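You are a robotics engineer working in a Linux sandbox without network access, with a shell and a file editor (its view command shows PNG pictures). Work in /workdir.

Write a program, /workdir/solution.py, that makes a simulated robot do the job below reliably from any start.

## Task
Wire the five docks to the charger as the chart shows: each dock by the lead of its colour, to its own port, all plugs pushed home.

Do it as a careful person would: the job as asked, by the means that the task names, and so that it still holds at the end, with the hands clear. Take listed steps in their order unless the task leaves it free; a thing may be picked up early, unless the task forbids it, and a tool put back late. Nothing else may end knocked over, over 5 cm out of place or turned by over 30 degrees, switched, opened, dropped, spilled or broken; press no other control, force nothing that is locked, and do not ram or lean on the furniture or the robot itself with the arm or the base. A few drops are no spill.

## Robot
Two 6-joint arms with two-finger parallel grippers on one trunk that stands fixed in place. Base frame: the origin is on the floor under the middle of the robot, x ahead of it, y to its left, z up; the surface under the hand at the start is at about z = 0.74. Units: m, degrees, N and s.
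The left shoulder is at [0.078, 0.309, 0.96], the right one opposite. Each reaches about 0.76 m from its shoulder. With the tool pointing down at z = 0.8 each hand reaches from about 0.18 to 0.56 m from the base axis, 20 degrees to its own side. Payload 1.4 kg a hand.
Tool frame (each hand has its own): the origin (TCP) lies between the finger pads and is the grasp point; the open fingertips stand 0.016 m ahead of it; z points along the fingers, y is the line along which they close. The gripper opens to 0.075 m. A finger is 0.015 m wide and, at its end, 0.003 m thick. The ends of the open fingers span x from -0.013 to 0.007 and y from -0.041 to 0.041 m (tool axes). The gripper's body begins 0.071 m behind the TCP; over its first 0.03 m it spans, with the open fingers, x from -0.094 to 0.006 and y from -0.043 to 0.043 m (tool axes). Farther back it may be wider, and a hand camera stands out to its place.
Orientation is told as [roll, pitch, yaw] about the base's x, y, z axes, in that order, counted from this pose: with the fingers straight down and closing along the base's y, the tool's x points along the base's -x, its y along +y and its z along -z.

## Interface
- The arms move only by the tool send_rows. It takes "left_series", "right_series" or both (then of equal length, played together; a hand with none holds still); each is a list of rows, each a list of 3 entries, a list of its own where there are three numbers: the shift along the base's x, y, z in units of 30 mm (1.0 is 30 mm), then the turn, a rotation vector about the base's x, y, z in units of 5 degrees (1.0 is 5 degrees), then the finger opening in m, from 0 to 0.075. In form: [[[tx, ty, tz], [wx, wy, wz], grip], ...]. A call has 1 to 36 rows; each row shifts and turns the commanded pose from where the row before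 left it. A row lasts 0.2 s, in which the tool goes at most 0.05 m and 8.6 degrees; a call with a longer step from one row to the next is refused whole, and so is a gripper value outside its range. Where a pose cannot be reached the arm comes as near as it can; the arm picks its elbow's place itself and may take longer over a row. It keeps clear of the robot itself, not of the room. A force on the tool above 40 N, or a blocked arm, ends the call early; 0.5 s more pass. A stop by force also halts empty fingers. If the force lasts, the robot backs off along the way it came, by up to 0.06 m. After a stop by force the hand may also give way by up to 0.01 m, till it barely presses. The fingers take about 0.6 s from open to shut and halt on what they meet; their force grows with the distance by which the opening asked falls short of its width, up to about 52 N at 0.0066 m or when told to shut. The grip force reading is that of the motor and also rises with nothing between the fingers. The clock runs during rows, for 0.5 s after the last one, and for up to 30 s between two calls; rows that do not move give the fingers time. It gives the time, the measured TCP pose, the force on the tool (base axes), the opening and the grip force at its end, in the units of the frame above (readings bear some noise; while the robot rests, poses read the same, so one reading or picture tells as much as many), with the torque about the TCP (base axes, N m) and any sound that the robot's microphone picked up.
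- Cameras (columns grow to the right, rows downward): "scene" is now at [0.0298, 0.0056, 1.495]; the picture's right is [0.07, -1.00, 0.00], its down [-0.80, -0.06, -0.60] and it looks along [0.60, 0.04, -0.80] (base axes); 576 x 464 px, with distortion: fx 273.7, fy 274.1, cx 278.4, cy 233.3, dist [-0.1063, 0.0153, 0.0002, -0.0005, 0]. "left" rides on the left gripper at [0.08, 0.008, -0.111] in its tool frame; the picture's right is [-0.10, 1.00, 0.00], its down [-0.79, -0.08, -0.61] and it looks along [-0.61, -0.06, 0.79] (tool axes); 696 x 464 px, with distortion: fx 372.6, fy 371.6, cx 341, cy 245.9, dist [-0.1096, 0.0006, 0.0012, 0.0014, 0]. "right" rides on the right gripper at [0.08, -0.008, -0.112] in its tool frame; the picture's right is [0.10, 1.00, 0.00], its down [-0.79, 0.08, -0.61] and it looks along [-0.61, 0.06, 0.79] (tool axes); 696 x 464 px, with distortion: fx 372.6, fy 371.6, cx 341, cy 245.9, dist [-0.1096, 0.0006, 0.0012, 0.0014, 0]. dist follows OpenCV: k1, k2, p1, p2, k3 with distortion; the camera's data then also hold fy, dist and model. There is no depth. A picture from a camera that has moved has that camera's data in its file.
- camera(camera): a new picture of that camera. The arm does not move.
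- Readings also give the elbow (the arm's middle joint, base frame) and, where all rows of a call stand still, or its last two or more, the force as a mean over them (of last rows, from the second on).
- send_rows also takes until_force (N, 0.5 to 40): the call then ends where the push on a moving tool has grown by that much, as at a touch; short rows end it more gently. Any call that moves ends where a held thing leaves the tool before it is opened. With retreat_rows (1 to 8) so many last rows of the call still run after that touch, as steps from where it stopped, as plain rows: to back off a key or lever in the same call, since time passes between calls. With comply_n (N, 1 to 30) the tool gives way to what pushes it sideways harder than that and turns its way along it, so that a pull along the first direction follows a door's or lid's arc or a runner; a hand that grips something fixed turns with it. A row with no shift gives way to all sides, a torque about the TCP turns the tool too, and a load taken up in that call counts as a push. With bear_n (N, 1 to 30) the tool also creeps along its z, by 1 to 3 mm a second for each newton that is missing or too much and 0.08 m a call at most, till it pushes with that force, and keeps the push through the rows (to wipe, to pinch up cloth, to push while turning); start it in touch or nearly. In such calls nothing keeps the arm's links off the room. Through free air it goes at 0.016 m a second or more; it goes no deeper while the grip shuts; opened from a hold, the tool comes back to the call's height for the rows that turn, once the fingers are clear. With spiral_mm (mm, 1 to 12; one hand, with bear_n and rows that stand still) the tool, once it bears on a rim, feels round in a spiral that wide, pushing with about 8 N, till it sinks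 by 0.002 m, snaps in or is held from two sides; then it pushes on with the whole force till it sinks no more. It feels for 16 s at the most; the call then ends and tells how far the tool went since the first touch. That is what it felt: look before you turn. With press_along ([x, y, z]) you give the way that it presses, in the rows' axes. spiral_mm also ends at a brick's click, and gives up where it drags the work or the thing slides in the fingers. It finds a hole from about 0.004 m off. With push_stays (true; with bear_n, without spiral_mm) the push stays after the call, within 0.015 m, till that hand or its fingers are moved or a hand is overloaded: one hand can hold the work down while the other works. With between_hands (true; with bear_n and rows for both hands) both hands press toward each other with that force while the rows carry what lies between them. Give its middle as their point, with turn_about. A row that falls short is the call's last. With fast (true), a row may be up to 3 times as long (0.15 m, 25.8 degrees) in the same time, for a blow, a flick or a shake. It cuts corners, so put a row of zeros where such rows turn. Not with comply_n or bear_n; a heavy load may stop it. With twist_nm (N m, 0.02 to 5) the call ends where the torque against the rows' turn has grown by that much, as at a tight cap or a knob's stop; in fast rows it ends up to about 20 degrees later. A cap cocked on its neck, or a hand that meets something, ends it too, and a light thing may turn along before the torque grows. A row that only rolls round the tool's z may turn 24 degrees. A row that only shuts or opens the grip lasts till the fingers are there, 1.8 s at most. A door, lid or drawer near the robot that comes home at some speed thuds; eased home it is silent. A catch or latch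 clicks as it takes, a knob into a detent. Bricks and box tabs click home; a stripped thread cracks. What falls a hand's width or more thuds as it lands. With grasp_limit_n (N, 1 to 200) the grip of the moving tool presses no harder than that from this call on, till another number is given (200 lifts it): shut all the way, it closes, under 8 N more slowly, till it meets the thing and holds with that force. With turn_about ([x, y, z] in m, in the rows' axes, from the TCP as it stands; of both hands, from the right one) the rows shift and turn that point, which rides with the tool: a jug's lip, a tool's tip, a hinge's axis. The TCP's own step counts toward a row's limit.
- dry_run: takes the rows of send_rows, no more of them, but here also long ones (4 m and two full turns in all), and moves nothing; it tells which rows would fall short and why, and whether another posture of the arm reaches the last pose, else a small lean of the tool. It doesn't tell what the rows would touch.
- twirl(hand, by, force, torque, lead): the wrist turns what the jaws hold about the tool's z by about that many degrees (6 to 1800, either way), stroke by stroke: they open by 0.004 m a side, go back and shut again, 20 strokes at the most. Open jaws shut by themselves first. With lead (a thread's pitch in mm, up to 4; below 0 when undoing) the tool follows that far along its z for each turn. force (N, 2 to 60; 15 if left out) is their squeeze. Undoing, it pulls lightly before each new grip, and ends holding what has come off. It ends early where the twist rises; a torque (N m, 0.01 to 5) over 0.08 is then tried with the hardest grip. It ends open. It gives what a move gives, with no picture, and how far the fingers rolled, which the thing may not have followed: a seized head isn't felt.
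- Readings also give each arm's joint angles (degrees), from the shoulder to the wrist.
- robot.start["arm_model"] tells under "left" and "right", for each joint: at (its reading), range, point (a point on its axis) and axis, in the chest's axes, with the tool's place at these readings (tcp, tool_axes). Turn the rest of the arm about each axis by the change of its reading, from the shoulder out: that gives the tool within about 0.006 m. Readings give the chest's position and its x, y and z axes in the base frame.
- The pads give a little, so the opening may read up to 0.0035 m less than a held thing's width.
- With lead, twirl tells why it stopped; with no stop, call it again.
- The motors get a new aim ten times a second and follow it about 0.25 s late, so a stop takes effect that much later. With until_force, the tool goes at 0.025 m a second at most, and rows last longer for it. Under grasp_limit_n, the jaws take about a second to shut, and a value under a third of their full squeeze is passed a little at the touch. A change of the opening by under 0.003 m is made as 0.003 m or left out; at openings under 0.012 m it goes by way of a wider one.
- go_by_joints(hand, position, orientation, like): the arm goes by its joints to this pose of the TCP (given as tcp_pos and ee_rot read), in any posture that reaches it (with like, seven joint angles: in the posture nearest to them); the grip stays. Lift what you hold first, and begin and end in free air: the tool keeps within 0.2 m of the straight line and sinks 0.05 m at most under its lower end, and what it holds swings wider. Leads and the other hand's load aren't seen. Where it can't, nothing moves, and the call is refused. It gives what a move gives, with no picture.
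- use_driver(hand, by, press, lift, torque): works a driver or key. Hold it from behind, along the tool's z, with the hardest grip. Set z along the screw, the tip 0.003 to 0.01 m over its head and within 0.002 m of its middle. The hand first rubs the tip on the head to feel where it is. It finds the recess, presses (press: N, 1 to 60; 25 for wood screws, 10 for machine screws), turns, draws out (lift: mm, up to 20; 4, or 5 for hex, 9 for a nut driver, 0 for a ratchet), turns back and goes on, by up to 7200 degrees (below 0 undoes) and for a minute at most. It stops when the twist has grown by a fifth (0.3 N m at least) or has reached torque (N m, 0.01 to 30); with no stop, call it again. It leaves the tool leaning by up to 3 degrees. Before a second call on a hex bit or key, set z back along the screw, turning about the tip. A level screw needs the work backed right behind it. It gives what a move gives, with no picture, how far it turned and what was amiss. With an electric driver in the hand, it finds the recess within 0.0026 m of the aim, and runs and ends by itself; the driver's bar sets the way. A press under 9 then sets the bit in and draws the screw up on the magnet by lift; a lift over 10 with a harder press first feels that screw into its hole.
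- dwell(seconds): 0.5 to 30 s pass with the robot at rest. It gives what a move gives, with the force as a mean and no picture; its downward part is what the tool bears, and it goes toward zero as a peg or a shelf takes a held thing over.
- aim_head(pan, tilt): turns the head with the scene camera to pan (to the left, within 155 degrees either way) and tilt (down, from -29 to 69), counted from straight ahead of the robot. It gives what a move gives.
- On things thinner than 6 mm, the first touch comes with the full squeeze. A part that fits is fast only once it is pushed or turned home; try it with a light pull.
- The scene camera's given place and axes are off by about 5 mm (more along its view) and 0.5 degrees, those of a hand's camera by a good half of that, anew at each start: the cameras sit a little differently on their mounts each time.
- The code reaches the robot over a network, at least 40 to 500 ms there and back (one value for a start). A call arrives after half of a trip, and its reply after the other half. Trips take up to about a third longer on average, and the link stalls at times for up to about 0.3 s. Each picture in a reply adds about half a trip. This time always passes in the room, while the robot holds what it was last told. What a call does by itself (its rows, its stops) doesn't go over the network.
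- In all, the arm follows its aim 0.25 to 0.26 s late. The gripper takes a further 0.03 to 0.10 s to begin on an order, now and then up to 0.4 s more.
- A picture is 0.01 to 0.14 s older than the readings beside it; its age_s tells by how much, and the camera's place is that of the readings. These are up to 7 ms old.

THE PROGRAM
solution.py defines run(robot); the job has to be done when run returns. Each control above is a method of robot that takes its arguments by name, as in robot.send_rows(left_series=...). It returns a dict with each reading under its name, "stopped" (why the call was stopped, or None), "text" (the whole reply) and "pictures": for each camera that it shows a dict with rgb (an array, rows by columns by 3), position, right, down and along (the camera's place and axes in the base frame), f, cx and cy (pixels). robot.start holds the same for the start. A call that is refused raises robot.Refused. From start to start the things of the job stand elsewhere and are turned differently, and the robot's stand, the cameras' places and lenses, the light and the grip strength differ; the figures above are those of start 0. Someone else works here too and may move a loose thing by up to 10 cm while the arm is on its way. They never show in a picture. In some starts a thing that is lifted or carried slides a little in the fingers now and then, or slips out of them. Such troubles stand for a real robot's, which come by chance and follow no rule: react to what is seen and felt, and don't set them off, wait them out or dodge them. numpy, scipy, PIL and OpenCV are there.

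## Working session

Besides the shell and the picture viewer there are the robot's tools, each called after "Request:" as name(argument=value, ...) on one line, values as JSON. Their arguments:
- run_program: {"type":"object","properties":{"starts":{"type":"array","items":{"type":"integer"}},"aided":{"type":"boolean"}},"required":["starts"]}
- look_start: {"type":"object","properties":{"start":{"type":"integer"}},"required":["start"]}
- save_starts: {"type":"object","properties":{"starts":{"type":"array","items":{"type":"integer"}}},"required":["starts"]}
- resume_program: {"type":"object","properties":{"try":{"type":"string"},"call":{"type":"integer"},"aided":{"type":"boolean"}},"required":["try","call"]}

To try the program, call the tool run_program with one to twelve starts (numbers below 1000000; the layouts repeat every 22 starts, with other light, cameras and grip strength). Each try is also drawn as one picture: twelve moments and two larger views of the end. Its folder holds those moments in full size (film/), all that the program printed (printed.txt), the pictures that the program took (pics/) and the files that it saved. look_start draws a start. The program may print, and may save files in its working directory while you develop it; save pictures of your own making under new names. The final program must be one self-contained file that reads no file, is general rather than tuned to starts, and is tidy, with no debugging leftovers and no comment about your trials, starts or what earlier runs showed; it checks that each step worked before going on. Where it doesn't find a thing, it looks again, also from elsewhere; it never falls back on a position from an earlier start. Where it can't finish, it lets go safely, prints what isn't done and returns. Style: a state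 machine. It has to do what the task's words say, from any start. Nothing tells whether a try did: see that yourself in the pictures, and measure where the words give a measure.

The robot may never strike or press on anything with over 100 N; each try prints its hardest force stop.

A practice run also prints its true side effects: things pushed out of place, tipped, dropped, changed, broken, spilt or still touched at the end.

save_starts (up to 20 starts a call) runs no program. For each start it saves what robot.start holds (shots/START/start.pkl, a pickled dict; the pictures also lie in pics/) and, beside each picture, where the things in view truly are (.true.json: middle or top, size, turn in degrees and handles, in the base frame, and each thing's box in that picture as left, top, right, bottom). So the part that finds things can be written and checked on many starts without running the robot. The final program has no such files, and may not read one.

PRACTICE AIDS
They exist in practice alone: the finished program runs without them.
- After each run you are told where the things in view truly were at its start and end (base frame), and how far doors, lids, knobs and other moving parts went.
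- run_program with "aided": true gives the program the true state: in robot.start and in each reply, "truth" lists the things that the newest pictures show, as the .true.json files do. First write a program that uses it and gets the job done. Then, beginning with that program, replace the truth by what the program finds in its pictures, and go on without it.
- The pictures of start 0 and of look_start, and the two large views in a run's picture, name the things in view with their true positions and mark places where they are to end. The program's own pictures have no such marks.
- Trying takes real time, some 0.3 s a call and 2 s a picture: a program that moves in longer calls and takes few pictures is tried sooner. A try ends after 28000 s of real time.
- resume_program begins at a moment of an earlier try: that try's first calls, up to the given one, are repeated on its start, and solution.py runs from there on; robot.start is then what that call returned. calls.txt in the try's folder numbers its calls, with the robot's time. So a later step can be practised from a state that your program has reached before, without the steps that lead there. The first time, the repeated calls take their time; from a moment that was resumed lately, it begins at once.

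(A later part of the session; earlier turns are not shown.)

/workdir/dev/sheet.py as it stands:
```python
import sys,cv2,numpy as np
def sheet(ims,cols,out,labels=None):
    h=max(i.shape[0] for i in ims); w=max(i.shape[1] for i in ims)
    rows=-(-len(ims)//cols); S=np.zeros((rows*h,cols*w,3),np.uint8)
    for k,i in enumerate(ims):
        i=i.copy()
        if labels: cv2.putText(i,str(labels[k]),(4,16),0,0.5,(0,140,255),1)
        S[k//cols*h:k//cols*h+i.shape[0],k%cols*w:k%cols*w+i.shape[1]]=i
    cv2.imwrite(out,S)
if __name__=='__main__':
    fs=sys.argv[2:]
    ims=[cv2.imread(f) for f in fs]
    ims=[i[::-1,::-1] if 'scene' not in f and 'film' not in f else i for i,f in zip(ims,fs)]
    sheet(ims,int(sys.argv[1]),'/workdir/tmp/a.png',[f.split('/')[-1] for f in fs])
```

```bash
cd /workdir; sed -n 1,360p src/p7_job.py
```

```text
# ----------------------------------------------------------------------------
# The job as a state machine: each state does one step, checks it and names the next.
#
# Cords that hook each other pull plugs out, so the work goes in this order: the dock
# plugs of the leads that lie the right way round; then the leads that lie the wrong
# way round are drawn out lengthwise to their docks' side; then the charger plugs of
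# the former; last the latter, one whole lead at a time.
# ----------------------------------------------------------------------------

HEAD_POSES = [(0, 54), (18, 50), (-18, 50), (8, 44), (-8, 58)]
SURVEY_POSES = [(0, 28, 0, 0.24), (24, 36, -13, 0.21), (-24, 36, 13, 0.21), (0, 42, 0, 0.19)]
LOOK_POSES = [(0, 0, 0, 0.2), (0, 12, 0, 0.2), (0, -12, 0, 0.2), (30, 0, 0, 0.2), (-30, 0, 0, 0.2),
              (0, 24, 0, 0.21), (0, 12, 0, 0.26), (0, 28, 0, 0.28), (0, 0, 0, 0.33), (0, 12, 0, 0.4)]
STROKES = [(18, 3), (25, 0), (29, 0), (33, 0), (22, 4), (36, 0)]    # newtons of push, degrees of rocking
AIM_HEIGHTS = [0.0008, 0.0023, -0.0007, 0.0008]
NOSE_UP = {"flat": DEG, "small": -DEG}          # a flat plug jams when its nose droops
PROUD = 0.002                                   # a plug that stands out farther is not home
MOST_TRIES = 16


class End:
    """One end of a lead and the socket it belongs in."""

    def __init__(self, lead, kind, socket, name):
        self.lead, self.kind, self.socket, self.name = lead, kind, socket, name
        self.other = self.plug = None
        self.seated = self.doubted = self.waiting = self.crossed = self.told_apart = False
        self.tries = self.fumbles = self.rolls = self.reseats = 0
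        self.stages, self.tows, self.tugs = [], [], []

    @property
    def home(self):
        return Plug(self.socket.point - EX * BODY / 2, 0, WIDTH[self.kind])

    @property
    def place(self):
        return self.home.centre if self.seated or self.plug is None else self.plug.centre

    @property
    def span(self):
        """From this end's socket to the other's."""
        return self.other.socket.point - self.socket.point

    @property
    def needs_tow(self):
        if not self.crossed or self.socket.in_dock or self.other.seated or len(self.tows) > 3:
            return False
        return not self.tows or (self.tows[-1] - self.place)[1] * np.sign(self.span[1]) > 0.08

    def swap(self, plug):
        """What was taken for this end is the lead's other one."""
        self.plug, self.other.plug = self.other.plug, plug
        self.told_apart = self.other.told_apart = True

    def rank(self):
        if self.needs_tow:
            step = 1, length(self.span)
        elif self.crossed:
            step = 3, -length(self.span), not self.socket.in_dock
        elif self.socket.in_dock:
            step = 0, -length(self.span)
        else:
            step = 2 if self.other.seated else 4, -self.place[1] * np.sign(self.span[1])
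        return step[0] > 2, self.waiting and step[0] < 3, *step


class Wiring:
    def __init__(self, robot):
        self.robot = robot
        self.arms = [Arm(robot, side) for side in SIDES]
        self.fixtures, self.ends = [], []
        self.end = self.grip = self.hold = self.taken = self.head_pose = None
        self.looks = self.setbacks = 0
        self.inspected = False
        self.troubles = Setback, robot.Refused, ValueError, IndexError, cv2.error

    def run(self):
        state = self.find_layout
        while state:
            try:
                state = state()
            except self.troubles as trouble:
                print(f"{state.__name__}: {trouble}")
                self.setbacks += 1
                state = self.recover if self.setbacks < 50 else self.finish

    # -- helpers

    def fixed(self):
        return self.fixtures + [box(end.socket.point, [-0.04, -0.009, -0.006], [0, 0.009, 0.006])
                                for end in self.ends if end.seated]

    def obstacles(self, arm):
        return self.fixed() + [box(other.pose[0], [-0.14, -0.09, -0.02], [0.11, 0.09, 0.3])
                               for other in self.arms if other is not arm]

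    def go(self, arm, pose):
        anchor = self.end.other.place if self.taken and self.end.other.seated else None
        arm.travel(*route(arm, pose, self.obstacles(arm), anchor))
        arm.settle()

    def park(self, but=None):
        for arm in self.arms:
            place = np.array([0.22, 0.5 * np.sign(arm.linkage.base[1]), 1.0])
            if arm is not but and length(arm.pose[0] - place) > 0.02:
                self.go(arm, (place, tool_axes(0, 0)))

    def nearest_first(self, point):
        return sorted(self.arms, key=lambda arm: abs(arm.linkage.base[1] - point[1]))

    def head_view(self, number):
        pan, tilt = pose = HEAD_POSES[number % len(HEAD_POSES)]
        if pose != self.head_pose:
            self.robot.aim_head(pan=pan, tilt=tilt)
            self.head_pose = pose
        return View(self.robot.camera(camera="scene")["pictures"]["scene"])

    def views_of(self, point, arms, poses, most):
        """Hand views of a point, from the first few poses of each arm that have room."""
        for arm in arms:
            origin, camera = arm.camera_in_tool()
            left = most
            for yaw, pitch, roll, distance in poses:
                axes = tool_axes(yaw * DEG, pitch * DEG, roll * DEG)
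                tcp = point - axes @ (origin + distance * camera @ [0, -np.sin(17 * DEG), np.cos(17 * DEG)])
                if left and room(arm, tcp, axes, arm.grip, self.fixed()) > 0.026:
                    left -= 1
                    self.park(but=arm)
                    self.go(arm, (tcp, axes))
                    yield arm.look()

    def socket_shift(self, view, socket):
        """How far a socket shows from where the arm's model has it."""
        near = [other for other in self.survey.sockets
                if other.in_dock == socket.in_dock and length(other.point - socket.point) < 0.04]
        shift, score = face_shift(view, near, self.eyes[view.arm].masks(view).max(-1).astype(np.float32))
        if score < 0.3:
            raise Setback("the socket does not show")
        return shift

    # -- states: finding things

    def find_layout(self):
        self.park()
        self.looks += 1
        head = self.head_view(self.looks - 1)
        charger, docks, self.white = find_fixtures(head)
        self.fixtures = fixture_boxes(charger, docks)
        self.survey = Survey(self.arms, head, charger, docks)
        return self.measure_sockets

    def measure_sockets(self):
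        survey, views = self.survey, {arm: [] for arm in self.arms}
        for arm in self.arms:
            docks = sorted(survey.docks, key=lambda dock: abs(dock.point[1] - arm.linkage.base[1]))
            docks = [dock for dock in docks if dock is docks[0] or dock.point[1] * arm.linkage.base[1] > 0]
            for target in docks + [survey.ports[COUNT // 2]]:
                group = [target] if target.in_dock else survey.ports
                for yaw, pitch, roll, distance in SURVEY_POSES:
                    poses = [(yaw * share, pitch - lower, roll, distance)
                             for share in (1, 0.6, 0.3) for lower in (0, 8, 16, 24)]
                    for view in self.views_of(target.point, [arm], poses, 1):
                        reach = 0.015 if not target.in_dock else 0.025 if len(views[arm]) > 1 else 0.042
                        if survey.sight(arm, view, group, reach):
                            views[arm].append(view)
                            survey.fit()
                            survey.sight(arm, view, [s for s in survey.docks if s not in group], 0.008)
            if len(views[arm]) < 4:
                raise Setback(f"the {arm.side} hand sees too few sockets")
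            survey.find_fingertips(arm, views[arm])
        self.park()
        survey.fit()
        if min(len(socket.sightings) for socket in survey.sockets) < 2:
            raise Setback("a socket was not found")
        for socket in survey.sockets:
            socket.learn_face()
        feet = np.array([socket.point for socket in survey.sockets]) - EZ * (SOCKET_HEIGHT - TABLE)
        self.fixtures = fixture_boxes(feet[COUNT + COUNT // 2], feet[:COUNT])
        self.planner, self.survey_views = Planner(self.arms, self.fixtures), views
        return self.read_chart

    def read_chart(self):
        survey, names, numbers, tints = self.survey, [], [], []
        for number in range(len(HEAD_POSES)):
            head = self.head_view(number)
            rows = next(filter(None, (chart_rows(board, self.white) for board in chart_boards(head, self.white))), None)
            if rows is None:
                continue
            tints.append([row[0] for row in rows])
            names.append(likeness([row[1] for row in rows], [dock.label for dock in survey.docks], (110, 16)))
            numbers.append(likeness([row[2] for row in rows], [port.label for port in survey.ports], (16, 22)))
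            (docks, sure_name), (ports, sure_number) = best_match(np.mean(names, 0)), best_match(np.mean(numbers, 0))
            if min(sure_name, sure_number) > 0.18 / len(names):
                break
        else:
            raise Setback("the chart cannot be read")
        colours = np.mean(tints, 0)
        self.eyes = {"head": Eye(self.white, table_tint(survey.head)[0], colours)}
        for arm, views in self.survey_views.items():
            faces = [view.sample(view.rgb, face_grid(dock.point - EZ * 0.008, 0.02, 0.008, 0))
                     for dock in survey.docks for owner, view, _ in dock.sightings if owner is arm]
            self.eyes[arm] = Eye(np.median(tint(faces), (0, 1, 2)), table_tint(*views)[0], colours)
        for lead, (dock, port) in enumerate(zip(docks, ports)):
            name = colour_name(colours[lead])
            print(f"chart: the {name} lead joins dock {dock + 1} and port {port + 1}, from the left")
            flat = End(lead, "flat", survey.ports[port], f"the {name} lead's charger plug")
            small = End(lead, "small", survey.docks[dock], f"the {name} lead's dock plug")
            flat.other, small.other = small, flat
            self.ends += [flat, small]
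        self.looks = 0
        return self.choose

    def follow_lead(self, flat, small):
        """Tells from the head's view which of a lead's loose plugs now lies where."""
        def cost(plugs):
            moved = sum(0.4 if new is None else 0 if end.plug is None else min(length(new.centre - end.place), 0.35)
                        for end, new in zip(loose, plugs))
            both = len(plugs) == 2 and None not in plugs
            return moved + 0.05 * sum(map(seen.index, plugs)) + (0.1 * (plugs[0].width < plugs[1].width) if both else 0)

        loose = [end for end in (flat, small) if not end.seated]
        seen, cord = self.table.plugs[flat.lead] + [None, None], self.table.cord(flat.lead)
        plugs = min(itertools.permutations(seen, len(loose)), key=cost)
        for end, plug in sorted(zip(loose, plugs), key=lambda pair: pair[1] is None):
            if plug is None and len(cord) and (end.plug is None or length(cord - end.place).min() > 0.04):
                plug = Plug(cord[length(cord - end.other.place).argmax()], 0, WIDTH[end.kind])
            end.plug = plug or end.plug
        if len(loose) == 2 and flat.plug and small.plug:
            flat.crossed = small.crossed = (small.place - flat.place) @ flat.span < 0

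    def choose(self):
        """Looks the table over and picks the plug to deal with next."""
        self.park()
        for arm in self.arms:
            if any("pop" in sound for sound in arm.heard):
                for end in self.ends:
                    end.doubted |= end.seated
            arm.heard.clear()
        if any(end.doubted for end in self.ends):
            return self.inspect
        self.table = Tabletop(self.survey.place_head(self.head_view(self.looks)), self.eyes["head"], self.fixed())
        for flat, small in zip(self.ends[::2], self.ends[1::2]):
            self.follow_lead(flat, small)
        return self.take_next

    def take_next(self):
        ends = [end for end in self.ends if not end.seated and end.tries < MOST_TRIES]
        if ends:
            self.end, self.inspected = min(ends, key=End.rank), False
            return self.locate
        if self.inspected:
            return self.finish
        for end in self.ends:
            end.doubted = end.seated
        self.inspected = True
        return self.inspect

    def spot(self, view, near, reach):
        """Notes the loose plugs of the lead at hand that a view shows; tells if the wanted one is there."""
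        end, eye = self.end, self.eyes[view.arm]
        plugs = [plug for plug in plugs_in_view(view, eye.cover(view, end.lead), near, reach)
                 if not end.other.seated or length(plug.centre - end.other.place) > 0.05]
        plugs.sort(key=lambda plug: length(plug.centre - end.place))
        nearer = [plug for plug in plugs
                  if end.plug and length(plug.centre - end.place) < length(plug.centre - end.other.place)]
        for plug in plugs:
            if plug.kind == end.kind or end.other.seated or (end.told_apart and plug in nearer):
                end.plug, self.around = plug, Surroundings(view, eye.masks(view), end.lead, plug)
                return True
        if nearer:
            end.swap(nearer[0])
        return False

    def locate(self):
        """Finds the plug exactly, from above."""
        end = self.end
        end.tries += 1
        end.fumbles += 1
        guess = end.plug
        if guess is not None:
            pushers = self.planner.pushers(end.home)
            arms = [grip.arm for grip in self.planner.open_grips(guess, self.fixed())
                    if grip.can_push and grip.arm in pushers and not end.needs_tow][:1]
            arms += [arm for arm in self.nearest_first(guess.centre) if arm not in arms]
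            for view in self.views_of(guess.centre, arms, LOOK_POSES, 2):
                if self.spot(view, guess.centre, 0.12):
                    return self.plan
                if end.plug is not guess:
                    return self.choose
        return self.search

    def search(self):
        """Looks along the table for a plug that is not where it was thought to be."""
        end = self.end
        self.looks += 1
        if end.fumbles % 2:
            middle = np.mean([socket.point for socket in self.survey.sockets], 0) * [1, 1, 0] - EX * 0.1 + EZ * LYING
            for near in middle + np.outer(np.linspace(-0.5, 0.5, 6), EY):
                for view in self.views_of(near, self.nearest_first(near)[:1], LOOK_POSES[-3:], 1):
                    if self.spot(view, near, 0.19):
                        return self.locate if end.tries < MOST_TRIES else self.choose
        return self.tug

    # -- states: taking a plug

    def stage_cost(self):
        """For each stage and heading, how badly it suits the plug at hand."""
        end, other = self.end, self.end.other
        moves, from_other = STAGES - end.place, STAGES - other.place
        cost = self.table.hazard(STAGES, end.lead) + 20 * (length(from_other) - LEASH + 0.03).clip(0) * other.seated
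        if end.needs_tow:
            lane = sum(ahead.crossed and ahead.socket.in_dock and length(ahead.span) > length(end.span) + 1e-6
                       for ahead in self.ends)
            cost += 4 * abs(STAGES[..., 0] - other.socket.point[0] + 0.09 + 0.055 * lane)
            cost += 2 * abs(STAGES[..., 1] - end.socket.point[1] - 0.5 * np.sign(end.span[1]))
        else:
            cost += sum(0.6 * (length(STAGES - used) < 0.05) for used in end.stages)
            cost += length(moves) + 2 * (-moves @ end.plug.axes[:, 0]).clip(0) + (0.33 - length(from_other)).clip(0)
            cost += 0.5 * length(STAGES - end.home.centre)
        return cost[..., None] + 1.5 * (1 - self.planner.readiness(end.home)) + 0.25 * (abs(HEADINGS) - 75 * DEG).clip(0)

    def plan(self):
        """Takes the plug straight home if a grip allows, else first to a better place."""
        end, around = self.end, self.around
        grips = self.planner.open_grips(end.plug, self.fixed())
        if (around.covered or around.pinned) and not end.waiting and end.rank()[2] < 3:
            end.waiting, end.tries, end.fumbles = True, end.tries - 1, end.fumbles - 1
            return self.take_next
        if end.fumbles % 3 == 0 or (around.covered and end.fumbles % 3 == 1):
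            return self.tug
        steep = [grip for grip in grips if grip.steep]
        direct = [grip for grip in grips if grip.can_push and grip.arm in self.planner.pushers(end.home)]
        awkward = around.flanked and len(end.stages) < 3 or end.fumbles > 1
        if direct and not end.needs_tow and not (steep and awkward):
            self.grip, self.stage = direct[0], None
            return self.grasp
        choice = self.planner.cheapest(steep or grips, end.plug, end.other.place, self.stage_cost(), self.fixed())
        if not choice:
            return self.tug
        self.grip, self.stage = choice
        return self.grasp

    def last_look(self, grip, guess):
        """Fits a plug from just above it. A cord that arches lifts its rear, which shows from behind."""
        view = grip.arm.look()
        cover = self.eyes[grip.arm].cover(view, self.end.lead)
        along, up = (0.004, 0) if grip.pitch < 20 * DEG else (0.0003, 0.002)
        plug, error = fit_plug(view, cover, guess, [along, 0.005, up, 3 * DEG, 0.001, 0], glare=not grip.steep)
        if not grip.steep:
            tilted, less = fit_plug(view, cover, guess, [along, 0.005, up, 3 * DEG, 0.001, 8 * DEG])
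            if tilted.rear[2] > guess.rear[2] + 0.0065 and less < error + 0.05:
                plug, error = tilted, less * 0.75
        if error > 0.3:
            raise Setback(f"{self.end.name} does not lie where it was seen")
        return plug

    def descend(self, arm, tcp, axes):
        """Lowers the open fingers round what they are to take, and shuts them."""
```

```bash
cd /workdir; sed -n 361,700p src/p7_job.py; cat dev/hooks.py dev/dbg.py
```

```text
        arm.move((tcp + EZ * 0.015, axes), (tcp, axes), step=0.008, free=False)
        off = arm.pose[0] - tcp
        if length(off) > 0.003:
            arm.move((tcp - 0.8 * off, axes), step=0.008, free=False)
        if arm.pose[0][2] > tcp[2] + 0.0045:
            raise Setback(f"something is in the fingers' way at {self.end.name}")
        arm.set_grip(0, 4)

    def take(self, grip, guess):
        end, arm = self.end, grip.arm
        self.park(but=arm)
        arm.grip = WIDTH[end.kind] + SPREAD
        tcp, axes = grip.pose(guess.centre, guess.yaw)
        self.go(arm, (tcp + EZ * HOVER, axes))
        arm.move((tcp + EZ * 0.025, axes), step=0.015)
        plug = self.last_look(grip, guess)
        if plug.tilt and grip.room(plug.centre, plug.yaw, self.fixed(), arm.grip, plug.tilt) < 0.002:
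            raise Setback(f"{end.name} lies nose down")
        tcp, axes = grip.pose(plug.centre, plug.yaw, plug.tilt)
        if plug.tilt:
            arm.move((tcp + EZ * 0.025, axes), step=0.015)
        self.descend(arm, tcp, axes)
        felt = next((name for name, width in FELT.items() if abs(arm.width - width) < 0.001), None)
        if felt == end.other.kind == guess.kind and not end.other.seated:
            end.swap(plug)
        if felt != end.kind and not (felt == "on its side" and self.stage):
            raise Setback(f"the fingers closed to {arm.width} m on {end.name}")
        end.plug, plug.width = plug, WIDTH[end.kind]
        self.grip, self.hold, self.taken, self.rounds = grip, Hold(plug, arm.pose), (arm, tcp, axes), 0

    def lift(self):
        """Lifts what was taken; other plugs that lay under its cord may then come free."""
        arm, _, axes = self.taken
        arm.move((arm.pose[0] + EZ * 0.04, axes), step=0.015, free=False)
        for end in self.ends:
            end.waiting = False

    def grasp(self):
        self.take(self.grip, self.end.plug)
        self.lift()
        return self.set_aside if self.stage else self.carry

    def put_down(self, arm, tcp, axes, away=EZ):
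        self.go(arm, (tcp + EZ * 0.04, axes))
        arm.move((tcp + EZ * 0.001, axes), step=0.012, free=False)
        self.taken = None
        arm.set_grip(arm.width + 0.016 * away[2])
        arm.move((tcp + away * HOVER, axes), step=0.02)

    def set_aside(self):
        """Puts the plug down at its stage; one that lay on its side is tipped over there."""
        end, arm, stage = self.end, self.grip.arm, self.stage
        tcp, axes = self.grip.pose(stage.centre, stage.yaw)
        ways = [(tcp, axes, EZ)]
        if arm.width < FELT["on its side"] + 0.001:
            end.rolls += 1
            for sense in np.array([-1, 1]) * (-1) ** end.rolls:
                roll = spin(stage.axes[:, 0] * sense * 55 * DEG)
                rolled = stage.centre + EZ * 0.003 + roll @ (tcp - stage.centre), roll @ axes
                if min(room(arm, rolled[0] + up, rolled[1], 0.03, self.fixed()) for up in (0, EZ * 0.04, roll[:, 2] * HOVER)) > 0.004:
                    ways.append((*rolled, roll[:, 2]))
        towing = end.needs_tow
        self.put_down(arm, *ways[-1])
        end.plug, end.fumbles = stage, 0
        (end.tows if towing else end.stages).append(stage.centre)
        return self.choose if towing or end.tries >= MOST_TRIES else self.locate

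    def plan_tug(self, view):
        """The piece of cord to pinch, the grip for it and where to draw it."""
        end = self.end

        def badness(found):
            point, free = found[0].centre, found[1]
            return (abs(length(point - end.place) - 0.07) + 6 * max(0.018 - free, 0)
                    + 10 * max(0.12 - length(point - end.other.place), 0)
                    + sum(0.2 * (length(point - tried) < 0.02) for tried in end.tugs))

        for piece, _ in sorted(cord_pieces(view, self.eyes[view.arm].masks(view), end.lead, end.place), key=badness):
            if piece.axes[:, 0] @ (end.place - piece.centre) < 0:
                piece.yaw = wrap(piece.yaw + np.pi)
            to_plug = end.place - STAGES
            slack = max(length(piece.centre - end.other.place), 0.25) if end.other.seated else np.inf
            cost = (self.table.hazard(STAGES, end.lead) / 2 + length(STAGES - piece.centre)
                    + 5 * (length(end.place - piece.centre) + 0.08 - length(to_plug)).clip(0)
                    + 3 * (0.1 - gap(STAGES[..., None, :], 0, self.fixed())).clip(0)
                    + 20 * (length(STAGES - end.other.place) - slack).clip(0))
            cost = cost[..., None] + 0.1 * abs(wrap(HEADINGS - bearing(to_plug)[..., None]))
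            grips = [grip for grip in self.planner.open_grips(piece, self.fixed()) if grip.steep]
            choice = self.planner.cheapest(grips, piece, end.other.place, cost, self.fixed())
            if choice:
                return piece, *choice
        return None

    def tug(self):
        """Draws a plug that cannot be seen or taken into the open, by its cord."""
        end = self.end
        if end.plug is None:
            raise Setback(f"neither {end.name} nor its cord shows")
        near = end.place - end.plug.axes[:, 0] * 0.04
        views = self.views_of(near, self.nearest_first(near), LOOK_POSES[6:] + LOOK_POSES[:6], 2)
        piece, grip, stage = next(filter(None, map(self.plan_tug, views)), [None] * 3)
        if piece is None:
            raise Setback(f"no piece of the cord of {end.name} can be taken")
        end.tugs.append(piece.centre)
        arm = grip.arm
        self.park(but=arm)
        arm.grip = piece.width + SPREAD
        tcp, axes = grip.pose(piece.centre, piece.yaw)
        self.go(arm, (tcp + EZ * HOVER, axes))
        self.descend(arm, tcp, axes)
        if not 0.001 < arm.width < 0.006:
            raise Setback(f"the fingers closed to {arm.width} m on the cord of {end.name}")
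        self.taken = arm, tcp, axes
        self.lift()
        self.put_down(arm, *grip.pose(stage.centre, stage.yaw))
        end.fumbles = 0
        return self.choose

    # -- states: plugging in

    def see_hold(self):
        """Looks how the plug sits in the hand; gives the view."""
        arm = self.grip.arm
        view = arm.look()
        if arm.width < 0.008 or self.hold.refit(view, self.eyes[arm], self.end.lead) > 0.35:
            raise Setback(f"{self.end.name} is not in the hand as it should be")
        return view

    def facing(self, tip):
        """The tool's pose that holds the plug straight with its tip at a point."""
        axes = tool_axes(0, np.clip(self.hold.pitch + NOSE_UP[self.end.kind], *PITCH_RANGE))
        return tip - self.hold.plug((np.zeros(3), axes)).tip, axes

    def back_off(self, arm, tcp, axes, most):
        """How far, up to some most, the hand has room to draw back from a pose."""
        backs = np.arange(most, 0.005, -0.003)
        clear = room(arm, tcp - np.outer(backs[:-1], EX), axes, 0.02, self.fixtures) > 0
        return backs[np.argmax(np.r_[clear, True])]

    def carry(self):
        end, arm = self.end, self.grip.arm
        tcp, axes = self.facing(end.socket.point)
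        goal = tcp - EX * self.back_off(arm, tcp, axes, 0.03) + EZ * 0.008
        if end.crossed and end.other.seated:
            high = (goal + end.other.place) / 2 * [1, 1, 0] - EX * 0.11 + EZ * (TABLE + 0.22)
            if room(arm, high, axes, 0.02, self.obstacles(arm)) > 0.02:
                self.go(arm, (high, axes))
        self.go(arm, (goal, axes))
        if length(arm.pose[0] - goal) > 0.025:
            raise Setback(f"{end.name} is held back by its cord")
        self.see_hold()
        return self.align

    def miss(self):
        """How far the plug's tip is from the socket across its face, as the hand's camera sees it."""
        socket, view = self.end.socket, self.see_hold()
        tip = view.on_plane(view.project(self.hold.plug(view.tool).tip), 0, socket.point[0])
        return tip - socket.point - self.socket_shift(view, socket) - EZ * AIM_HEIGHTS[self.rounds]

    def align(self):
        """Taps the socket's face with the plug's tip till it lands in the socket's mouth."""
        arm, point = self.grip.arm, self.end.socket.point
        if not self.rounds:
            self.aim = self.facing(point)
        (tcp, axes), before = self.aim, 0
        back = self.back_off(arm, tcp, axes, 0.02)
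        # Straight ahead of the shoulder the base joint hardly turns on the way in, and would
        # stick anywhere within its friction: a swerve brings it there always from one side.
        base = arm.joints_for(tcp, axes)[0][0]
        swerve = EY * 0.011 * np.sign(base) * (abs(base) < 20 * DEG)
        for tap in range(14):
            arm.move((tcp - EX * back, axes), (tcp - EX * back + swerve, axes), (tcp - EX * back, axes),
                     step=0.007 if swerve.any() else 0.012, free=False)
            arm.travel(np.linspace(tcp - EX * back * 0.8, tcp + EX * 0.002, 6), np.array([axes] * 6),
                       force=(np.outer([0, 0, 0, 0, 1, 2.5], EX), point), hold=3)
            miss = self.miss()
            if abs(self.hold.pitch - np.clip(self.hold.pitch, *PITCH_RANGE)) > 3 * DEG and tap:
                raise Setback(f"{self.end.name} sits askew in the hand")
            askew = length(spin_between(self.facing(point)[1], axes))
            if abs(miss).max() < 0.001 + 0.00005 * tap and askew < (2 + 0.2 * tap) * DEG:
                self.aim = tcp, axes
                return self.push
            if not tap and not self.rounds:
                short = np.clip(arm.pose[0][0] - tcp[0], -0.005, 0.005)
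                miss -= short * (EX + EZ * 0.7 * (short > 0))
            tcp = tcp - miss * np.where(miss * before < 0, 0.6, 1 if abs(miss).max() > 0.003 else 0.7)
            before = miss
            if askew > 1.5 * DEG:
                tcp, axes = self.facing(self.hold.plug((tcp, axes)).tip)
            if length(tcp - self.facing(point)[0]) > 0.025:
                break
        raise Setback(f"{self.end.name} does not come to its socket")

    def stroke(self, force, rocking=0):
        """Pushes the plug along its socket once; tells if it snapped."""
        arm, point, heard = self.grip.arm, self.end.socket.point, len(self.grip.arm.heard)
        tcp, axes = self.aim
        held = 6 if rocking else 4
        pushes = np.r_[np.linspace(0.25, 1, 8), np.ones(held), 0.7, 0.4, 0.1, 0] * force
        rocks = turn(1, np.r_[np.zeros(7), np.sin(np.arange(1, held + 1) * np.pi / 3), np.zeros(5)] * rocking * DEG)
        arm.follow(point + rocks @ (tcp - point) + EX * 0.006, rocks @ axes, (np.outer(pushes, EX), point), hold=0)
        return any("snap" in sound for sound in arm.heard[heard:])

    def straighten(self):
        """Swings the aim about the socket's mouth, so that the plug in it comes level."""
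        (tcp, axes), point = self.aim, self.end.socket.point
        tilt = self.hold.plug(self.see_hold().tool).tilt
        droop = NOSE_UP[self.end.kind] - tilt
        swing = turn(1, -np.clip(droop, -1.5 * DEG, 2.5 * DEG))
        if abs(droop) < 9 * DEG and PITCH_RANGE[0] < np.arccos(-(swing @ axes)[2, 2]) < PITCH_RANGE[1]:
            self.aim = point + swing @ (tcp - point), swing @ axes

    def push(self):
        """Pushes in strokes of growing force till the plug snaps, then once more to its stop.

        Once its tip is in, the socket bears the plug: it is then never pulled out again.
        """
        arm = self.grip.arm
        mouth = arm.pose[0][0]
        for force, rocking in STROKES:
            if self.stroke(force, rocking):
                self.stroke(22)
                return self.release
            if not self.taken or arm.pose[0][0] > mouth + 0.0023:
                self.taken = None
                self.straighten()
            elif abs(self.miss()).max() > 0.002:
                break
        if not self.taken:
            self.end.doubted = True
            return self.release
        self.rounds += 1
        if self.rounds < len(AIM_HEIGHTS):
            return self.align
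        raise Setback(f"{self.end.name} does not go into its socket")

    def release(self):
        arm = self.grip.arm
        tcp, axes = arm.pose
        arm.follow(tcp[None], axes[None], hold=2, free=False)
        self.taken, self.end.seated, self.end.plug = None, True, None
        arm.set_grip(arm.width + 0.012)
        arm.move((tcp + [-0.01, 0, 0.045], axes), step=0.02, free=False)
        arm.settle()
        print(f"{self.end.name} is " + ("in, to be looked at" if self.end.doubted else "home"))
        return self.choose

    # -- states: checks, trouble and the end

    def standing_out(self, view, end):
        """How far a plug stands out from its place in its socket; without end if it is not there."""
        guess = end.home
        try:
            guess.centre += self.socket_shift(view, end.socket)
        except Setback:
            return np.inf
        plug, error = fit_plug(view, self.eyes[view.arm].cover(view, end.lead), guess,
                               [0.003, 0.001, 0, 3 * DEG, 0.0005, 5 * DEG])
        return guess.centre[0] - plug.centre[0] if error < 0.35 else np.inf

    def inspect(self):
        """Looks at each plug that may or may not be home."""
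        for end in sorted(self.ends, key=lambda end: end.socket.point[1]):
            if not end.doubted:
                continue
            outs = []
            for view in self.views_of(end.home.centre, self.nearest_first(end.home.centre), LOOK_POSES[5:], 2):
                outs.append(self.standing_out(view, end))
                for near in self.ends:
                    if near is not end and near.doubted and near.seated and length(near.place - end.place) < 0.1:
                        near.doubted = self.standing_out(view, near) > PROUD / 2
                if outs[0] < PROUD / 2 or len(outs) == 2:
                    break
            out = np.mean([out for out in outs if np.isfinite(out)] or np.inf)
            end.doubted, end.seated = False, end.seated and out < PROUD * (2 if end.reseats else 1)
            if not end.seated:
                print(f"{end.name} is not home")
                if out < 0.012 and end.reseats < 3:
                    self.end, end.plug = end, Plug(end.home.centre - EX * out, 0, WIDTH[end.kind])
                    return self.reseat
        return self.choose

    def reseat(self):
        """Takes a plug that hangs in its socket and pushes it home from there, to be looked at again."""
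        end = self.end
        end.reseats += 1
        self.stage, self.inspected, end.doubted = None, False, True
        self.take(Grip(self.planner.pushers(end.home)[0], PUSH_PITCH), end.plug)
        _, tcp, axes = self.taken
        self.aim, self.taken = (tcp + EX * (end.socket.point[0] - end.plug.tip[0]), axes), None
        return self.push

    def let_go(self):
        """Sets down what a hand holds, opens the fingers and lifts the hands off the table."""
        if self.taken and self.taken[0].width > 0.001:
            arm = self.taken[0]
            try:
                tcp, axes = arm.pose
                if length(tcp - self.end.home.centre) < 0.03:
                    arm.move((tcp - EX * self.back_off(arm, tcp, axes, 0.03), axes), step=0.012, free=False)
                if tcp[2] > TABLE + 0.022:
                    arm.settle()
                    self.put_down(*self.taken)
            except self.troubles as trouble:
                print(f"setting down: {trouble}")
        self.taken = None
        for arm in self.arms:
            if arm.grip < 0.005:
                arm.set_grip(arm.width + 0.014)
            if arm.pose[0][2] < TABLE + HOVER:
                arm.rise(0.045)
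            arm.settle()

    def recover(self):
        if self.end and any(length(arm.pose[0] - self.end.home.centre) < 0.03 for arm in self.arms):
            self.end.doubted = True
        self.let_go()
        return self.choose if self.ends else self.find_layout

    def finish(self):
        try:
            self.let_go()
            self.park()
        except self.troubles as trouble:
            print(f"finish: {trouble}")
        left = [end.name for end in self.ends if not end.seated] if self.ends else ["all the wiring"]
        print("not done: " + ", ".join(left) if left else "all five docks are wired")


def run(robot):
    Wiring(robot).run()

import time, traceback
LOG=[]
S0=np.c_[np.array([[.485,.38],[.485,.29],[.565,-.25],[.485,-.39],[.485,-.48]]+[[.565,.067-.036*k] for k in range(5)]),[.774]*10]
def nm(end): return end.name.split()[1][0].upper()+end.kind[0]
def TR(w,end):
    return w.robot.truth.get(f"{end.name.split()[1]} {end.kind} plug")
def cmp(w,end,p):
    t=TR(w,end); s='at %s yaw %.0f w %.1f'%(p.centre.round(3)[:2],p.yaw/DEG,p.width*1e3)
    if not t: return s
    d=(p.centre-np.array(t['centre']))@turn(2,p.yaw)*1e3
    return s+' |err %s yaw %.0f ttilt %d'%(d.round(0),wrap(p.yaw-(t['yaw']+90)*DEG)/DEG,t['tilt']-90)
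def slim(v):
    u=copy.copy(v); u.arm=getattr(getattr(v,'arm',None),'side','head'); u.rgb=cv2.imencode('.png',v.rgb)[1]; return u.__dict__
_fit=fit_plug
def fit_plug(*a,**k):
    p,e=_fit(*a,**k); fit_plug.err=e; fit_plug.plug=p; fit_plug.guess=a[2]; fit_plug.view=a[0]; return p,e
_fs=face_shift
def face_shift(*a):
    r=_fs(*a); face_shift.r=r; return r
class Dev(Wiring):
    def run(self):
        self.t0=time.time()
        for name in 'find_layout measure_sockets read_chart choose locate search plan grasp set_aside tug carry align push release recover finish inspect reseat'.split():
            setattr(self,name,self.logged(name,getattr(self,name)))
        try: Wiring.run(self)
        except Exception: say(traceback.format_exc()); raise
        finally:
            keep=dict(log=LOG,friction={a.side:a.friction.__dict__ for a in self.arms},models={a.side:a.model for a in self.arms},start={k:v for k,v in self.robot.start.items()})
            if self.ends:
                keep['eyes']={getattr(k,'side',k):e.__dict__ for k,e in self.eyes.items()}
                keep['sockets']=[dict(point=s.point,face=s.face,in_dock=s.in_dock) for s in self.survey.sockets]
            pickle.dump(keep,open('log.pkl','wb'))
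            say('END calls',self.robot.n,'sim %.0f'%self.robot.clock,'real %.0f'%(time.time()-self.t0),'cpu %.0f'%time.process_time(),'setbacks',self.setbacks,'seated',sum(e.seated for e in self.ends))
    def rec(self,what,view,end=None,**k):
        e=end or self.end
        LOG.append(dict(what=what,view=slim(view),n=self.robot.n,**(dict(lead=e.lead,kind=e.kind,truth=TR(self,e),socket=e.socket.point) if e else {}),
                        **{a:(b.__dict__.copy() if isinstance(b,Plug) else b) for a,b in k.items()}))
    def head_view(self,n):
        v=Wiring.head_view(self,n)
        if self.ends: self.rec('head',self.survey.place_head(v),boxes=self.fixed(),all=dict(self.robot.truth))
        return v
    def logged(self,name,f):
        def g():
            say('--',name,'#%d'%self.robot.n,'t=%.0f'%self.robot.clock,nm(self.end) if self.end else '')
            if self.robot.clock>getattr(self,'LIMIT',2200) and name=='choose': say('TIME LIMIT'); return None
            fit_plug.view=None
            try: r=f()
            except (Setback,self.robot.Refused) as t:
                say('!! SETBACK',t); raise
            except Exception:
                say('!! ERROR',traceback.format_exc()); raise
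            finally:
                if name in('grasp','reseat') and fit_plug.view:
                    say('    low %.2f'%fit_plug.err,cmp(self,self.end,fit_plug.plug),'width',self.grip.arm.width)
                    self.rec('low',fit_plug.view,guess=fit_plug.guess,plug=fit_plug.plug)
            e=self.end
            if name=='measure_sockets':
                P=np.array([s.point for s in self.survey.sockets]); c=P[7]-S0[7]; self.S=S0+np.r_[np.round(c[:2]/.05)*.05,0]
                say('socket err %.1f'%(abs(P-self.S).max()*1e3),[len(s.sightings) for s in self.survey.sockets])
            if name=='locate' and r.__name__=='plan': say('   ',cmp(self,e,e.plug),*[k.upper() for k,v in self.around.__dict__.items() if v])
            if name=='plan' and r.__name__=='grasp':
                g=self.grip; say('    grip',g.arm.side,round(g.pitch/DEG),'flip'*g.flipped,'roll%d'%(g.roll/DEG) if g.roll else '',*(['stage',self.stage.centre[:2],round(self.stage.yaw/DEG)] if self.stage else []),'tow'*int(e.needs_tow))
            return r
        g.__name__=name
        return g
    def spot(self,view,near,reach):
        r=Wiring.spot(self,view,near,reach); self.rec('top',view,near=near,reach=reach,**(dict(plug=self.end.plug) if r else {}))
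        if not r: say('    notseen near',near[:2].round(2),'true',(TR(self,self.end) or {}).get('centre'))
        return r
    def see_hold(self):
        g=self.hold.plug(self.grip.arm.pose); fit_plug.view=None
        try: return Wiring.see_hold(self)
        finally:
            if fit_plug.view:
                p=self.hold.plug(fit_plug.view.tool); t=TR(self,self.end)
                self.rec('hold',fit_plug.view,guess=g,plug=p)
                say('    hold #%d %.2f'%(self.robot.n,fit_plug.err),(self.hold.rear*1e3).round(1),'lp %.0f'%(self.hold.pitch/DEG),'tilt %.0f'%(p.tilt/DEG),'true',t and t['tilt']-90)
    def descend(self,arm,tcp,axes):
        n=self.robot.n
        try: return Wiring.descend(self,arm,tcp,axes)
        finally: say('    land',((arm.pose[0]-tcp)*1e3).round(1),'fixed'*(self.robot.n-n>2))
    def last_look(self,grip,guess):
        p=None
        try:
            p=Wiring.last_look(self,grip,guess); return p
        finally:
            if p: fit_plug.plug=p
            if p and p.tilt: say('    NOSEDOWN %.0f'%(p.tilt/DEG))
    def plan_tug(self,view):
        r=Wiring.plan_tug(self,view); self.rec('top',view,near=self.end.place,reach=0.16)
        if r: say('    piece',r[0].centre[:2].round(3),r[1].arm.side,round(r[1].pitch/DEG),'to',r[2].centre[:2])
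        return r
    def standing_out(self,view,end):
        r=Wiring.standing_out(self,view,end); self.rec('home',view,end,guess=fit_plug.guess,plug=fit_plug.plug)
        say('   ',nm(end),'%.2f %.1f'%(fit_plug.err,r*1e3),'' if r<PROUD else 'OUT'); return r
    def miss(self):
        m=Wiring.miss(self); t=TR(self,self.end); true=None
        if t:
            tip=np.array(t['centre'])+0.023*np.array([1,np.sin((t['yaw']+90)*DEG),np.sin((t['tilt']-90)*DEG)])
            true=((tip-self.S[length(self.S-self.end.socket.point).argmin()])*1e3).round(1)
        say('      miss',(m[1:]*1e3).round(1),'true',true,'shift',(face_shift.r[0][1:]*1e3).round(1),'score %.2f'%face_shift.r[1]); return m
def run(robot):
    Dev(Rec(robot)).run()

import pickle, copy
np.set_printoptions(precision=4,suppress=True,linewidth=220)
def say(*a): print(*a,file=open('say.txt','a'))
class Rec:
    """robot wrapper: counts calls, keeps truth"""
    def __init__(s,robot): s.r=robot; s.start=robot.start; s.Refused=robot.Refused; s.n=0; s.clock=0; s.truth={}; s.log=[]; s.pics=[]
    def __getattr__(s,name):
        f=getattr(s.r,name)
        def g(**k):
            r=f(**k); s.n+=1; s.clock=r.get('clock',s.clock)
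            for t in r.get('truth') or []: s.truth[t['name']]=t
            if r.get('stopped'): say('STOP',r['stopped'])
            if r.get('heard'): say('HEARD',r['heard'])
            return r
        return g
def tr(robot,name):
    t=robot.truth.get(name)
    if t: say('   truth',name,t['centre'],t['yaw'],t['tilt'])
    return t
def go(A,p,R,tag='go',**k):
    p=np.array(p,float); A.move((p,R),**k); rep(A,p,R,tag)
def rep(A,p,R,tag):
    pp,RR=A.pose; say(tag,A.side,'#%d'%A.robot.n,p,'err',((pp-p)*1e3).round(1),(spin_between(RR,R)/DEG).round(1),'F',A.reply[A.side+'_contact_force'],'w',A.width)
def T(y,p,r=0): return tool_axes(y*DEG,p*DEG,r*DEG)
CAL0={'left': [-0.000715, -0.013241, 0.008592, -0.010227, 0.003539, -0.018569, 0.003173, -0.001595, 0.000231, -0.004638, -0.014363, -0.000589, 0.004551, 0.001162, 0.001274, 0.00384, 0.001396, 0.000524, 0.0, 0.001745, 0.0, -0.0, 0.001242, 0.000614, 0.005619, 0.000425, 0.0], 'right': [-0.001831, -0.015819, -0.002902, 0.088681, -0.005294, 0.072135, 0.028257, -0.003252, -0.004753, -3e-05, -0.010557, -0.000781, -9.1e-05, 0.002093, 0.001332, 0.00384, 0.001396, 0.000524, 0.0, 0.001745, 0.0, 0.0, 0.001738, 0.003448, 0.007808, -0.000311, 0.0]}
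```

```bash
cd /workdir; ls runs | tail -20; head -40 runs/036_start16/say.txt; head -30 runs/036_start16/printed.txt; cat tmp/w9.py; cat dev/data.py; sed -n 1,60p runs/036_start16/calls.txt
```

```text
033_start5
034_start5
035_start0
035_start2
035_start4
035_start5
035_start6
035_start7
036_start10
036_start11
036_start12
036_start13
036_start14
036_start16
036_start17
036_start18
036_start19
036_start20
036_start21
036_start9
-- find_layout #0 t=0 
-- measure_sockets #4 t=8 
!! SETBACK a socket was not found
-- recover #40 t=90 
-- find_layout #40 t=90 
-- measure_sockets #42 t=92 
!! SETBACK the left hand sees too few sockets
-- recover #50 t=109 
-- find_layout #50 t=109 
-- measure_sockets #53 t=117 
!! SETBACK a socket was not found
-- recover #89 t=199 
-- find_layout #89 t=199 
-- measure_sockets #91 t=202 
!! SETBACK a socket was not found
-- recover #127 t=284 
-- find_layout #127 t=284 
-- measure_sockets #129 t=286 
!! SETBACK a socket was not found
-- recover #165 t=367 
-- find_layout #165 t=367 
-- measure_sockets #167 t=369 
!! SETBACK a socket was not found
-- recover #203 t=450 
-- find_layout #203 t=450 
-- measure_sockets #205 t=452 
!! SETBACK the left hand sees too few sockets
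-- recover #213 t=469 
-- find_layout #213 t=469 
-- measure_sockets #216 t=477 
!! SETBACK a socket was not found
-- recover #252 t=558 
-- find_layout #252 t=558 
-- measure_sockets #254 t=561 
!! SETBACK a socket was not found
-- recover #290 t=643 
-- find_layout #290 t=643 
-- measure_sockets #292 t=645 
!! SETBACK a socket was not found
-- recover #328 t=726 
measure_sockets: a socket was not found
measure_sockets: the left hand sees too few sockets
measure_sockets: a socket was not found
measure_sockets: a socket was not found
measure_sockets: a socket was not found
measure_sockets: a socket was not found
measure_sockets: the left hand sees too few sockets
measure_sockets: a socket was not found
measure_sockets: a socket was not found
measure_sockets: a socket was not found
measure_sockets: the left hand sees too few sockets
measure_sockets: the left hand sees too few sockets
measure_sockets: a socket was not found
measure_sockets: a socket was not found
measure_sockets: a socket was not found
measure_sockets: a socket was not found
measure_sockets: the left hand sees too few sockets
measure_sockets: a socket was not found
measure_sockets: a socket was not found
measure_sockets: a socket was not found
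measure_sockets: a socket was not found
measure_sockets: the left hand sees too few sockets
measure_sockets: a socket was not found
measure_sockets: a socket was not found
measure_sockets: a socket was not found
measure_sockets: a socket was not found
measure_sockets: the left hand sees too few sockets
measure_sockets: a socket was not found
measure_sockets: a socket was not found
measure_sockets: a socket was not found
exec(open('/workdir/dev/data.py').read())
import json
def pic(f):
    d=json.load(open(f[:-4]+'.json')); d['rgb']=cv2.imread(f)[...,::-1].copy(); return View(d)
if __name__=='__main__':
  for run in sys.argv[1:]:
    fs=sorted(glob.glob(f'/workdir/runs/{run}/pics/*_scene.png'),key=lambda p:int(os.path.basename(p).split('_')[0]))[1:7]
    for f in fs:
        try: c,d,w=find_fixtures(pic(f)); print(f[-22:],c[:2].round(3),d[:,:2].round(3).tolist(),w)
        except Setback as e: print(f[-22:],e)
import pickle,sys,glob,os
for f in sorted(glob.glob('/workdir/src/p*.py')): exec(compile(open(f).read(),f,'exec'))
sys.path.insert(0,'/workdir/dev')
from sheet import sheet
np.set_printoptions(precision=4,suppress=True,linewidth=200)
LAY=pickle.load(open('/workdir/tmp/lay.pkl','rb'))
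STARTS=[1,2,3,4,6,8,9,10,13,17]
class Fake:
    def __init__(s,start): s.start=start
def load(k):
    D=pickle.load(open(f'/workdir/runs/024_start{k}/data.pkl','rb')); out=dict(scene=[],left=[],right=[],d=D['d'],start=D['start'])
    out['arms']={s:Arm(Fake(D['start']),s) for s in SIDES}
    for s,tag,p in D['log']:
        p['rgb']=cv2.imdecode(p['rgb'],1)
        if s=='scene': v=View(p)
        else:
            v=View.__new__(View); v.__dict__.update(p); out['arms'][s].place(v)
        v.tag=tag; out[s].append(v)
    return out
def bgr(a): return np.ascontiguousarray(a[...,::-1])
def loadlog(run):
    D=pickle.load(open(f'/workdir/runs/{run}/log.pkl','rb'))
    D['arms']={s:Arm(Fake(D['start']),s) for s in SIDES}
    for s in SIDES: D['arms'][s].model=D['models'][s]
    D['eye']={}
    for k,e in D.get('eyes',{}).items():
        D['eye'][k]=Eye.__new__(Eye); D['eye'][k].__dict__.update(e)
    def mk(d):
        p=Plug.__new__(Plug); p.__dict__.update(d); return p
    for r in D['log']:
        v=View.__new__(View); v.__dict__.update(r['view']); v.rgb=cv2.imdecode(v.rgb,1); r['side']=v.arm; v.arm=D['arms'].get(v.arm); r.setdefault('held',r.get('what')=='hold'); r['view']=v
        for k in('guess','plug'):
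            if k in r: r[k]=mk(r[k])
    return D
def crop(v,point,half=60,z=4,img=None,plugs=()):
    img=v.rgb if img is None else img
    c=v.project(point).round().astype(int)
    M=np.array([[z,0,-z*(c[0]-half)],[0,z,-z*(c[1]-half)]],float)
    out=cv2.warpAffine(img,M,(2*half*z,2*half*z),flags=cv2.INTER_CUBIC)
    out=bgr(out) if out.ndim==3 else cv2.cvtColor((out.clip(0,1)*255).astype(np.uint8),cv2.COLOR_GRAY2BGR)
    for p,col in plugs:
        for part in (SIGNS*np.array([BODY,p.width,THICK])/2,BOOT):
            uv=(v.project(p.centre+part@p.axes.T)-c+half)*z
            cv2.polylines(out,[cv2.convexHull(uv.round().astype(np.int32))],True,col,1)
    return out
1 3.4 s send_rows
2 6.1 s send_rows
3 7.7 s aim_head
4 8.1 s camera
5 12.1 s send_rows
6 12.4 s camera
7 17.5 s send_rows
8 17.9 s camera
9 21.2 s send_rows
10 21.6 s camera
11 25.6 s send_rows
12 26.0 s camera
13 29.1 s send_rows
14 29.5 s camera
15 35.0 s send_rows
16 38.9 s send_rows
17 39.2 s camera
18 43.0 s send_rows
19 43.4 s camera
20 47.4 s send_rows
21 47.9 s camera
22 51.1 s send_rows
23 51.5 s camera
24 54.6 s send_rows
25 55.0 s camera
26 58.4 s send_rows
27 58.8 s camera
28 63.0 s send_rows
29 63.4 s camera
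30 66.5 s send_rows
31 67.0 s camera
32 70.9 s send_rows
33 71.3 s camera
34 74.6 s send_rows
35 75.0 s camera
36 79.0 s send_rows
37 79.7 s camera
38 82.8 s send_rows
39 83.2 s camera
40 89.6 s send_rows
41 91.6 s aim_head
42 92.0 s camera
43 95.9 s send_rows
44 96.5 s camera
45 101.5 s send_rows
46 102.0 s camera
47 105.0 s send_rows
48 105.5 s camera
49 109.4 s send_rows
50 109.8 s camera
51 115.3 s send_rows
52 117.2 s aim_head
53 117.6 s camera
54 121.4 s send_rows
55 121.8 s camera
56 126.9 s send_rows
57 127.3 s camera
58 130.6 s send_rows
59 131.0 s camera
60 134.9 s send_rows
```

```bash
cd /workdir; head -20 runs/036_start19/say.txt; ls runs/036_start19/pics | head -70; cat tmp/v8.py
```

```text
-- find_layout #0 t=0 
-- measure_sockets #4 t=8 
socket err 2.7 [6, 7, 8, 7, 6, 6, 7, 8, 8, 6]
-- read_chart #62 t=137 
!! SETBACK the chart cannot be read
-- recover #71 t=147 
-- find_layout #71 t=147 
-- measure_sockets #73 t=150 
socket err 2.6 [6, 7, 8, 7, 6, 6, 8, 8, 7, 6]
-- read_chart #131 t=278 
!! SETBACK the chart cannot be read
-- recover #141 t=290 
-- find_layout #141 t=290 
-- measure_sockets #143 t=292 
socket err 2.3 [6, 7, 8, 7, 6, 6, 7, 8, 8, 6]
-- read_chart #201 t=419 
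!! SETBACK the chart cannot be read
-- recover #211 t=431 
-- find_layout #211 t=431 
-- measure_sockets #213 t=434 
000_left.json
000_left.png
000_right.json
000_right.png
000_scene.json
000_scene.png
005_scene.json
005_scene.png
007_left.json
007_left.png
010_left.json
010_left.png
012_left.json
012_left.png
015_left.json
015_left.png
017_left.json
017_left.png
020_left.json
020_left.png
022_left.json
022_left.png
025_left.json
025_left.png
028_left.json
028_left.png
030_left.json
030_left.png
033_left.json
033_left.png
035_left.json
035_left.png
039_right.json
039_right.png
042_right.json
042_right.png
044_right.json
044_right.png
047_right.json
047_right.png
049_right.json
049_right.png
052_right.json
052_right.png
054_right.json
054_right.png
057_right.json
057_right.png
060_right.json
060_right.png
062_right.json
062_right.png
065_right.json
065_right.png
067_right.json
067_right.png
070_right.json
070_right.png
072_right.json
072_right.png
075_right.json
075_right.png
077_right.json
077_right.png
080_scene.json
080_scene.png
082_scene.json
082_scene.png
084_scene.json
084_scene.png
import os; os.chdir('/workdir/tmp')
exec(open('/workdir/solution.py').read())
def mkview(d,w):
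    v=View.__new__(View); v.__dict__.update(d); v.rgb=cv2.imdecode(v.rgb,1); v.arm={a.side:a for a in w.arms}.get(v.arm); return v
def mk(d):
    p=Plug.__new__(Plug); p.__dict__.update(d); return p
def setup(run,n,name,seated):
    D=pickle.load(open(f'/workdir/runs/{run}/log.pkl','rb'))
    class R: start=D['start']; Refused=KeyError
    w=restore(R,run,n)
    for e in w.ends:
        if nm(e) in seated.split(): e.seated=True
    h=min((r for r in D['log'] if r['what']=='head'),key=lambda r:abs(r['n']-n))
    w.table=Tabletop(mkview(h['view'],w),w.eyes['head'],w.fixed())
    for f,s in zip(w.ends[::2],w.ends[1::2]): w.follow_lead(f,s)
    t=min((r for r in D['log'] if r['what']=='top'),key=lambda r:abs(r['n']-n-2)); v=mkview(t['view'],w)
    w.end=w.by[name]; w.end.plug=mk(t['plug']); w.around=Surroundings(v,w.eyes[v.arm].masks(v),w.end.lead,w.end.plug); w.end.fumbles=1; w.end.waiting=True
    return w,v
if __name__=='__main__':
  for run,n,name,seated in [('031_start4',378,'Bf','Rs Ys Ps Rf Yf Pf Bs'),('031_start4',510,'Gf','Rs Ys Ps Rf Yf Pf Bs Bf Gs'),('031_start4',522,'Gf','Rs Ys Ps Rf Yf Pf Bs Bf Gs'),('031_start6',349,'Pf','Rs Ys Ps Rf Yf'),('031_start7',542,'Bf','Rs Ys Ps Rf Yf Pf Bs'),('031_start7',332,'Ps','Rs Ys'),('031_start4',152,'Gf','Rs Ys Ps'),('031_start2',92,'Ps','Rs'),('031_start6',267,'Bf','Rs Ys Ps Rf'),('031_start6',500,'Gf','Rs Ys Ps Rf Yf Bs Bf Gs')]:
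    w,v=setup(run,n,name,seated); t=time.time()
    r=w.plan(); print(run,name,w.end.plug.centre,round(w.end.plug.yaw/DEG),r.__name__,*( [w.grip.arm.side,round(w.grip.pitch/DEG),w.grip.flipped,round(w.grip.roll/DEG)]+([w.stage.centre,round(w.stage.yaw/DEG)] if w.stage else []) if r.__name__=='grasp' else []))
    r=Wiring.plan_tug(w,v); print('    tug',r and (r[0].centre,round(r[0].yaw/DEG),r[1].arm.side,round(r[1].pitch/DEG),r[1].flipped,r[2].centre,round(r[2].yaw/DEG)),'%.1f s'%(time.time()-t))
```

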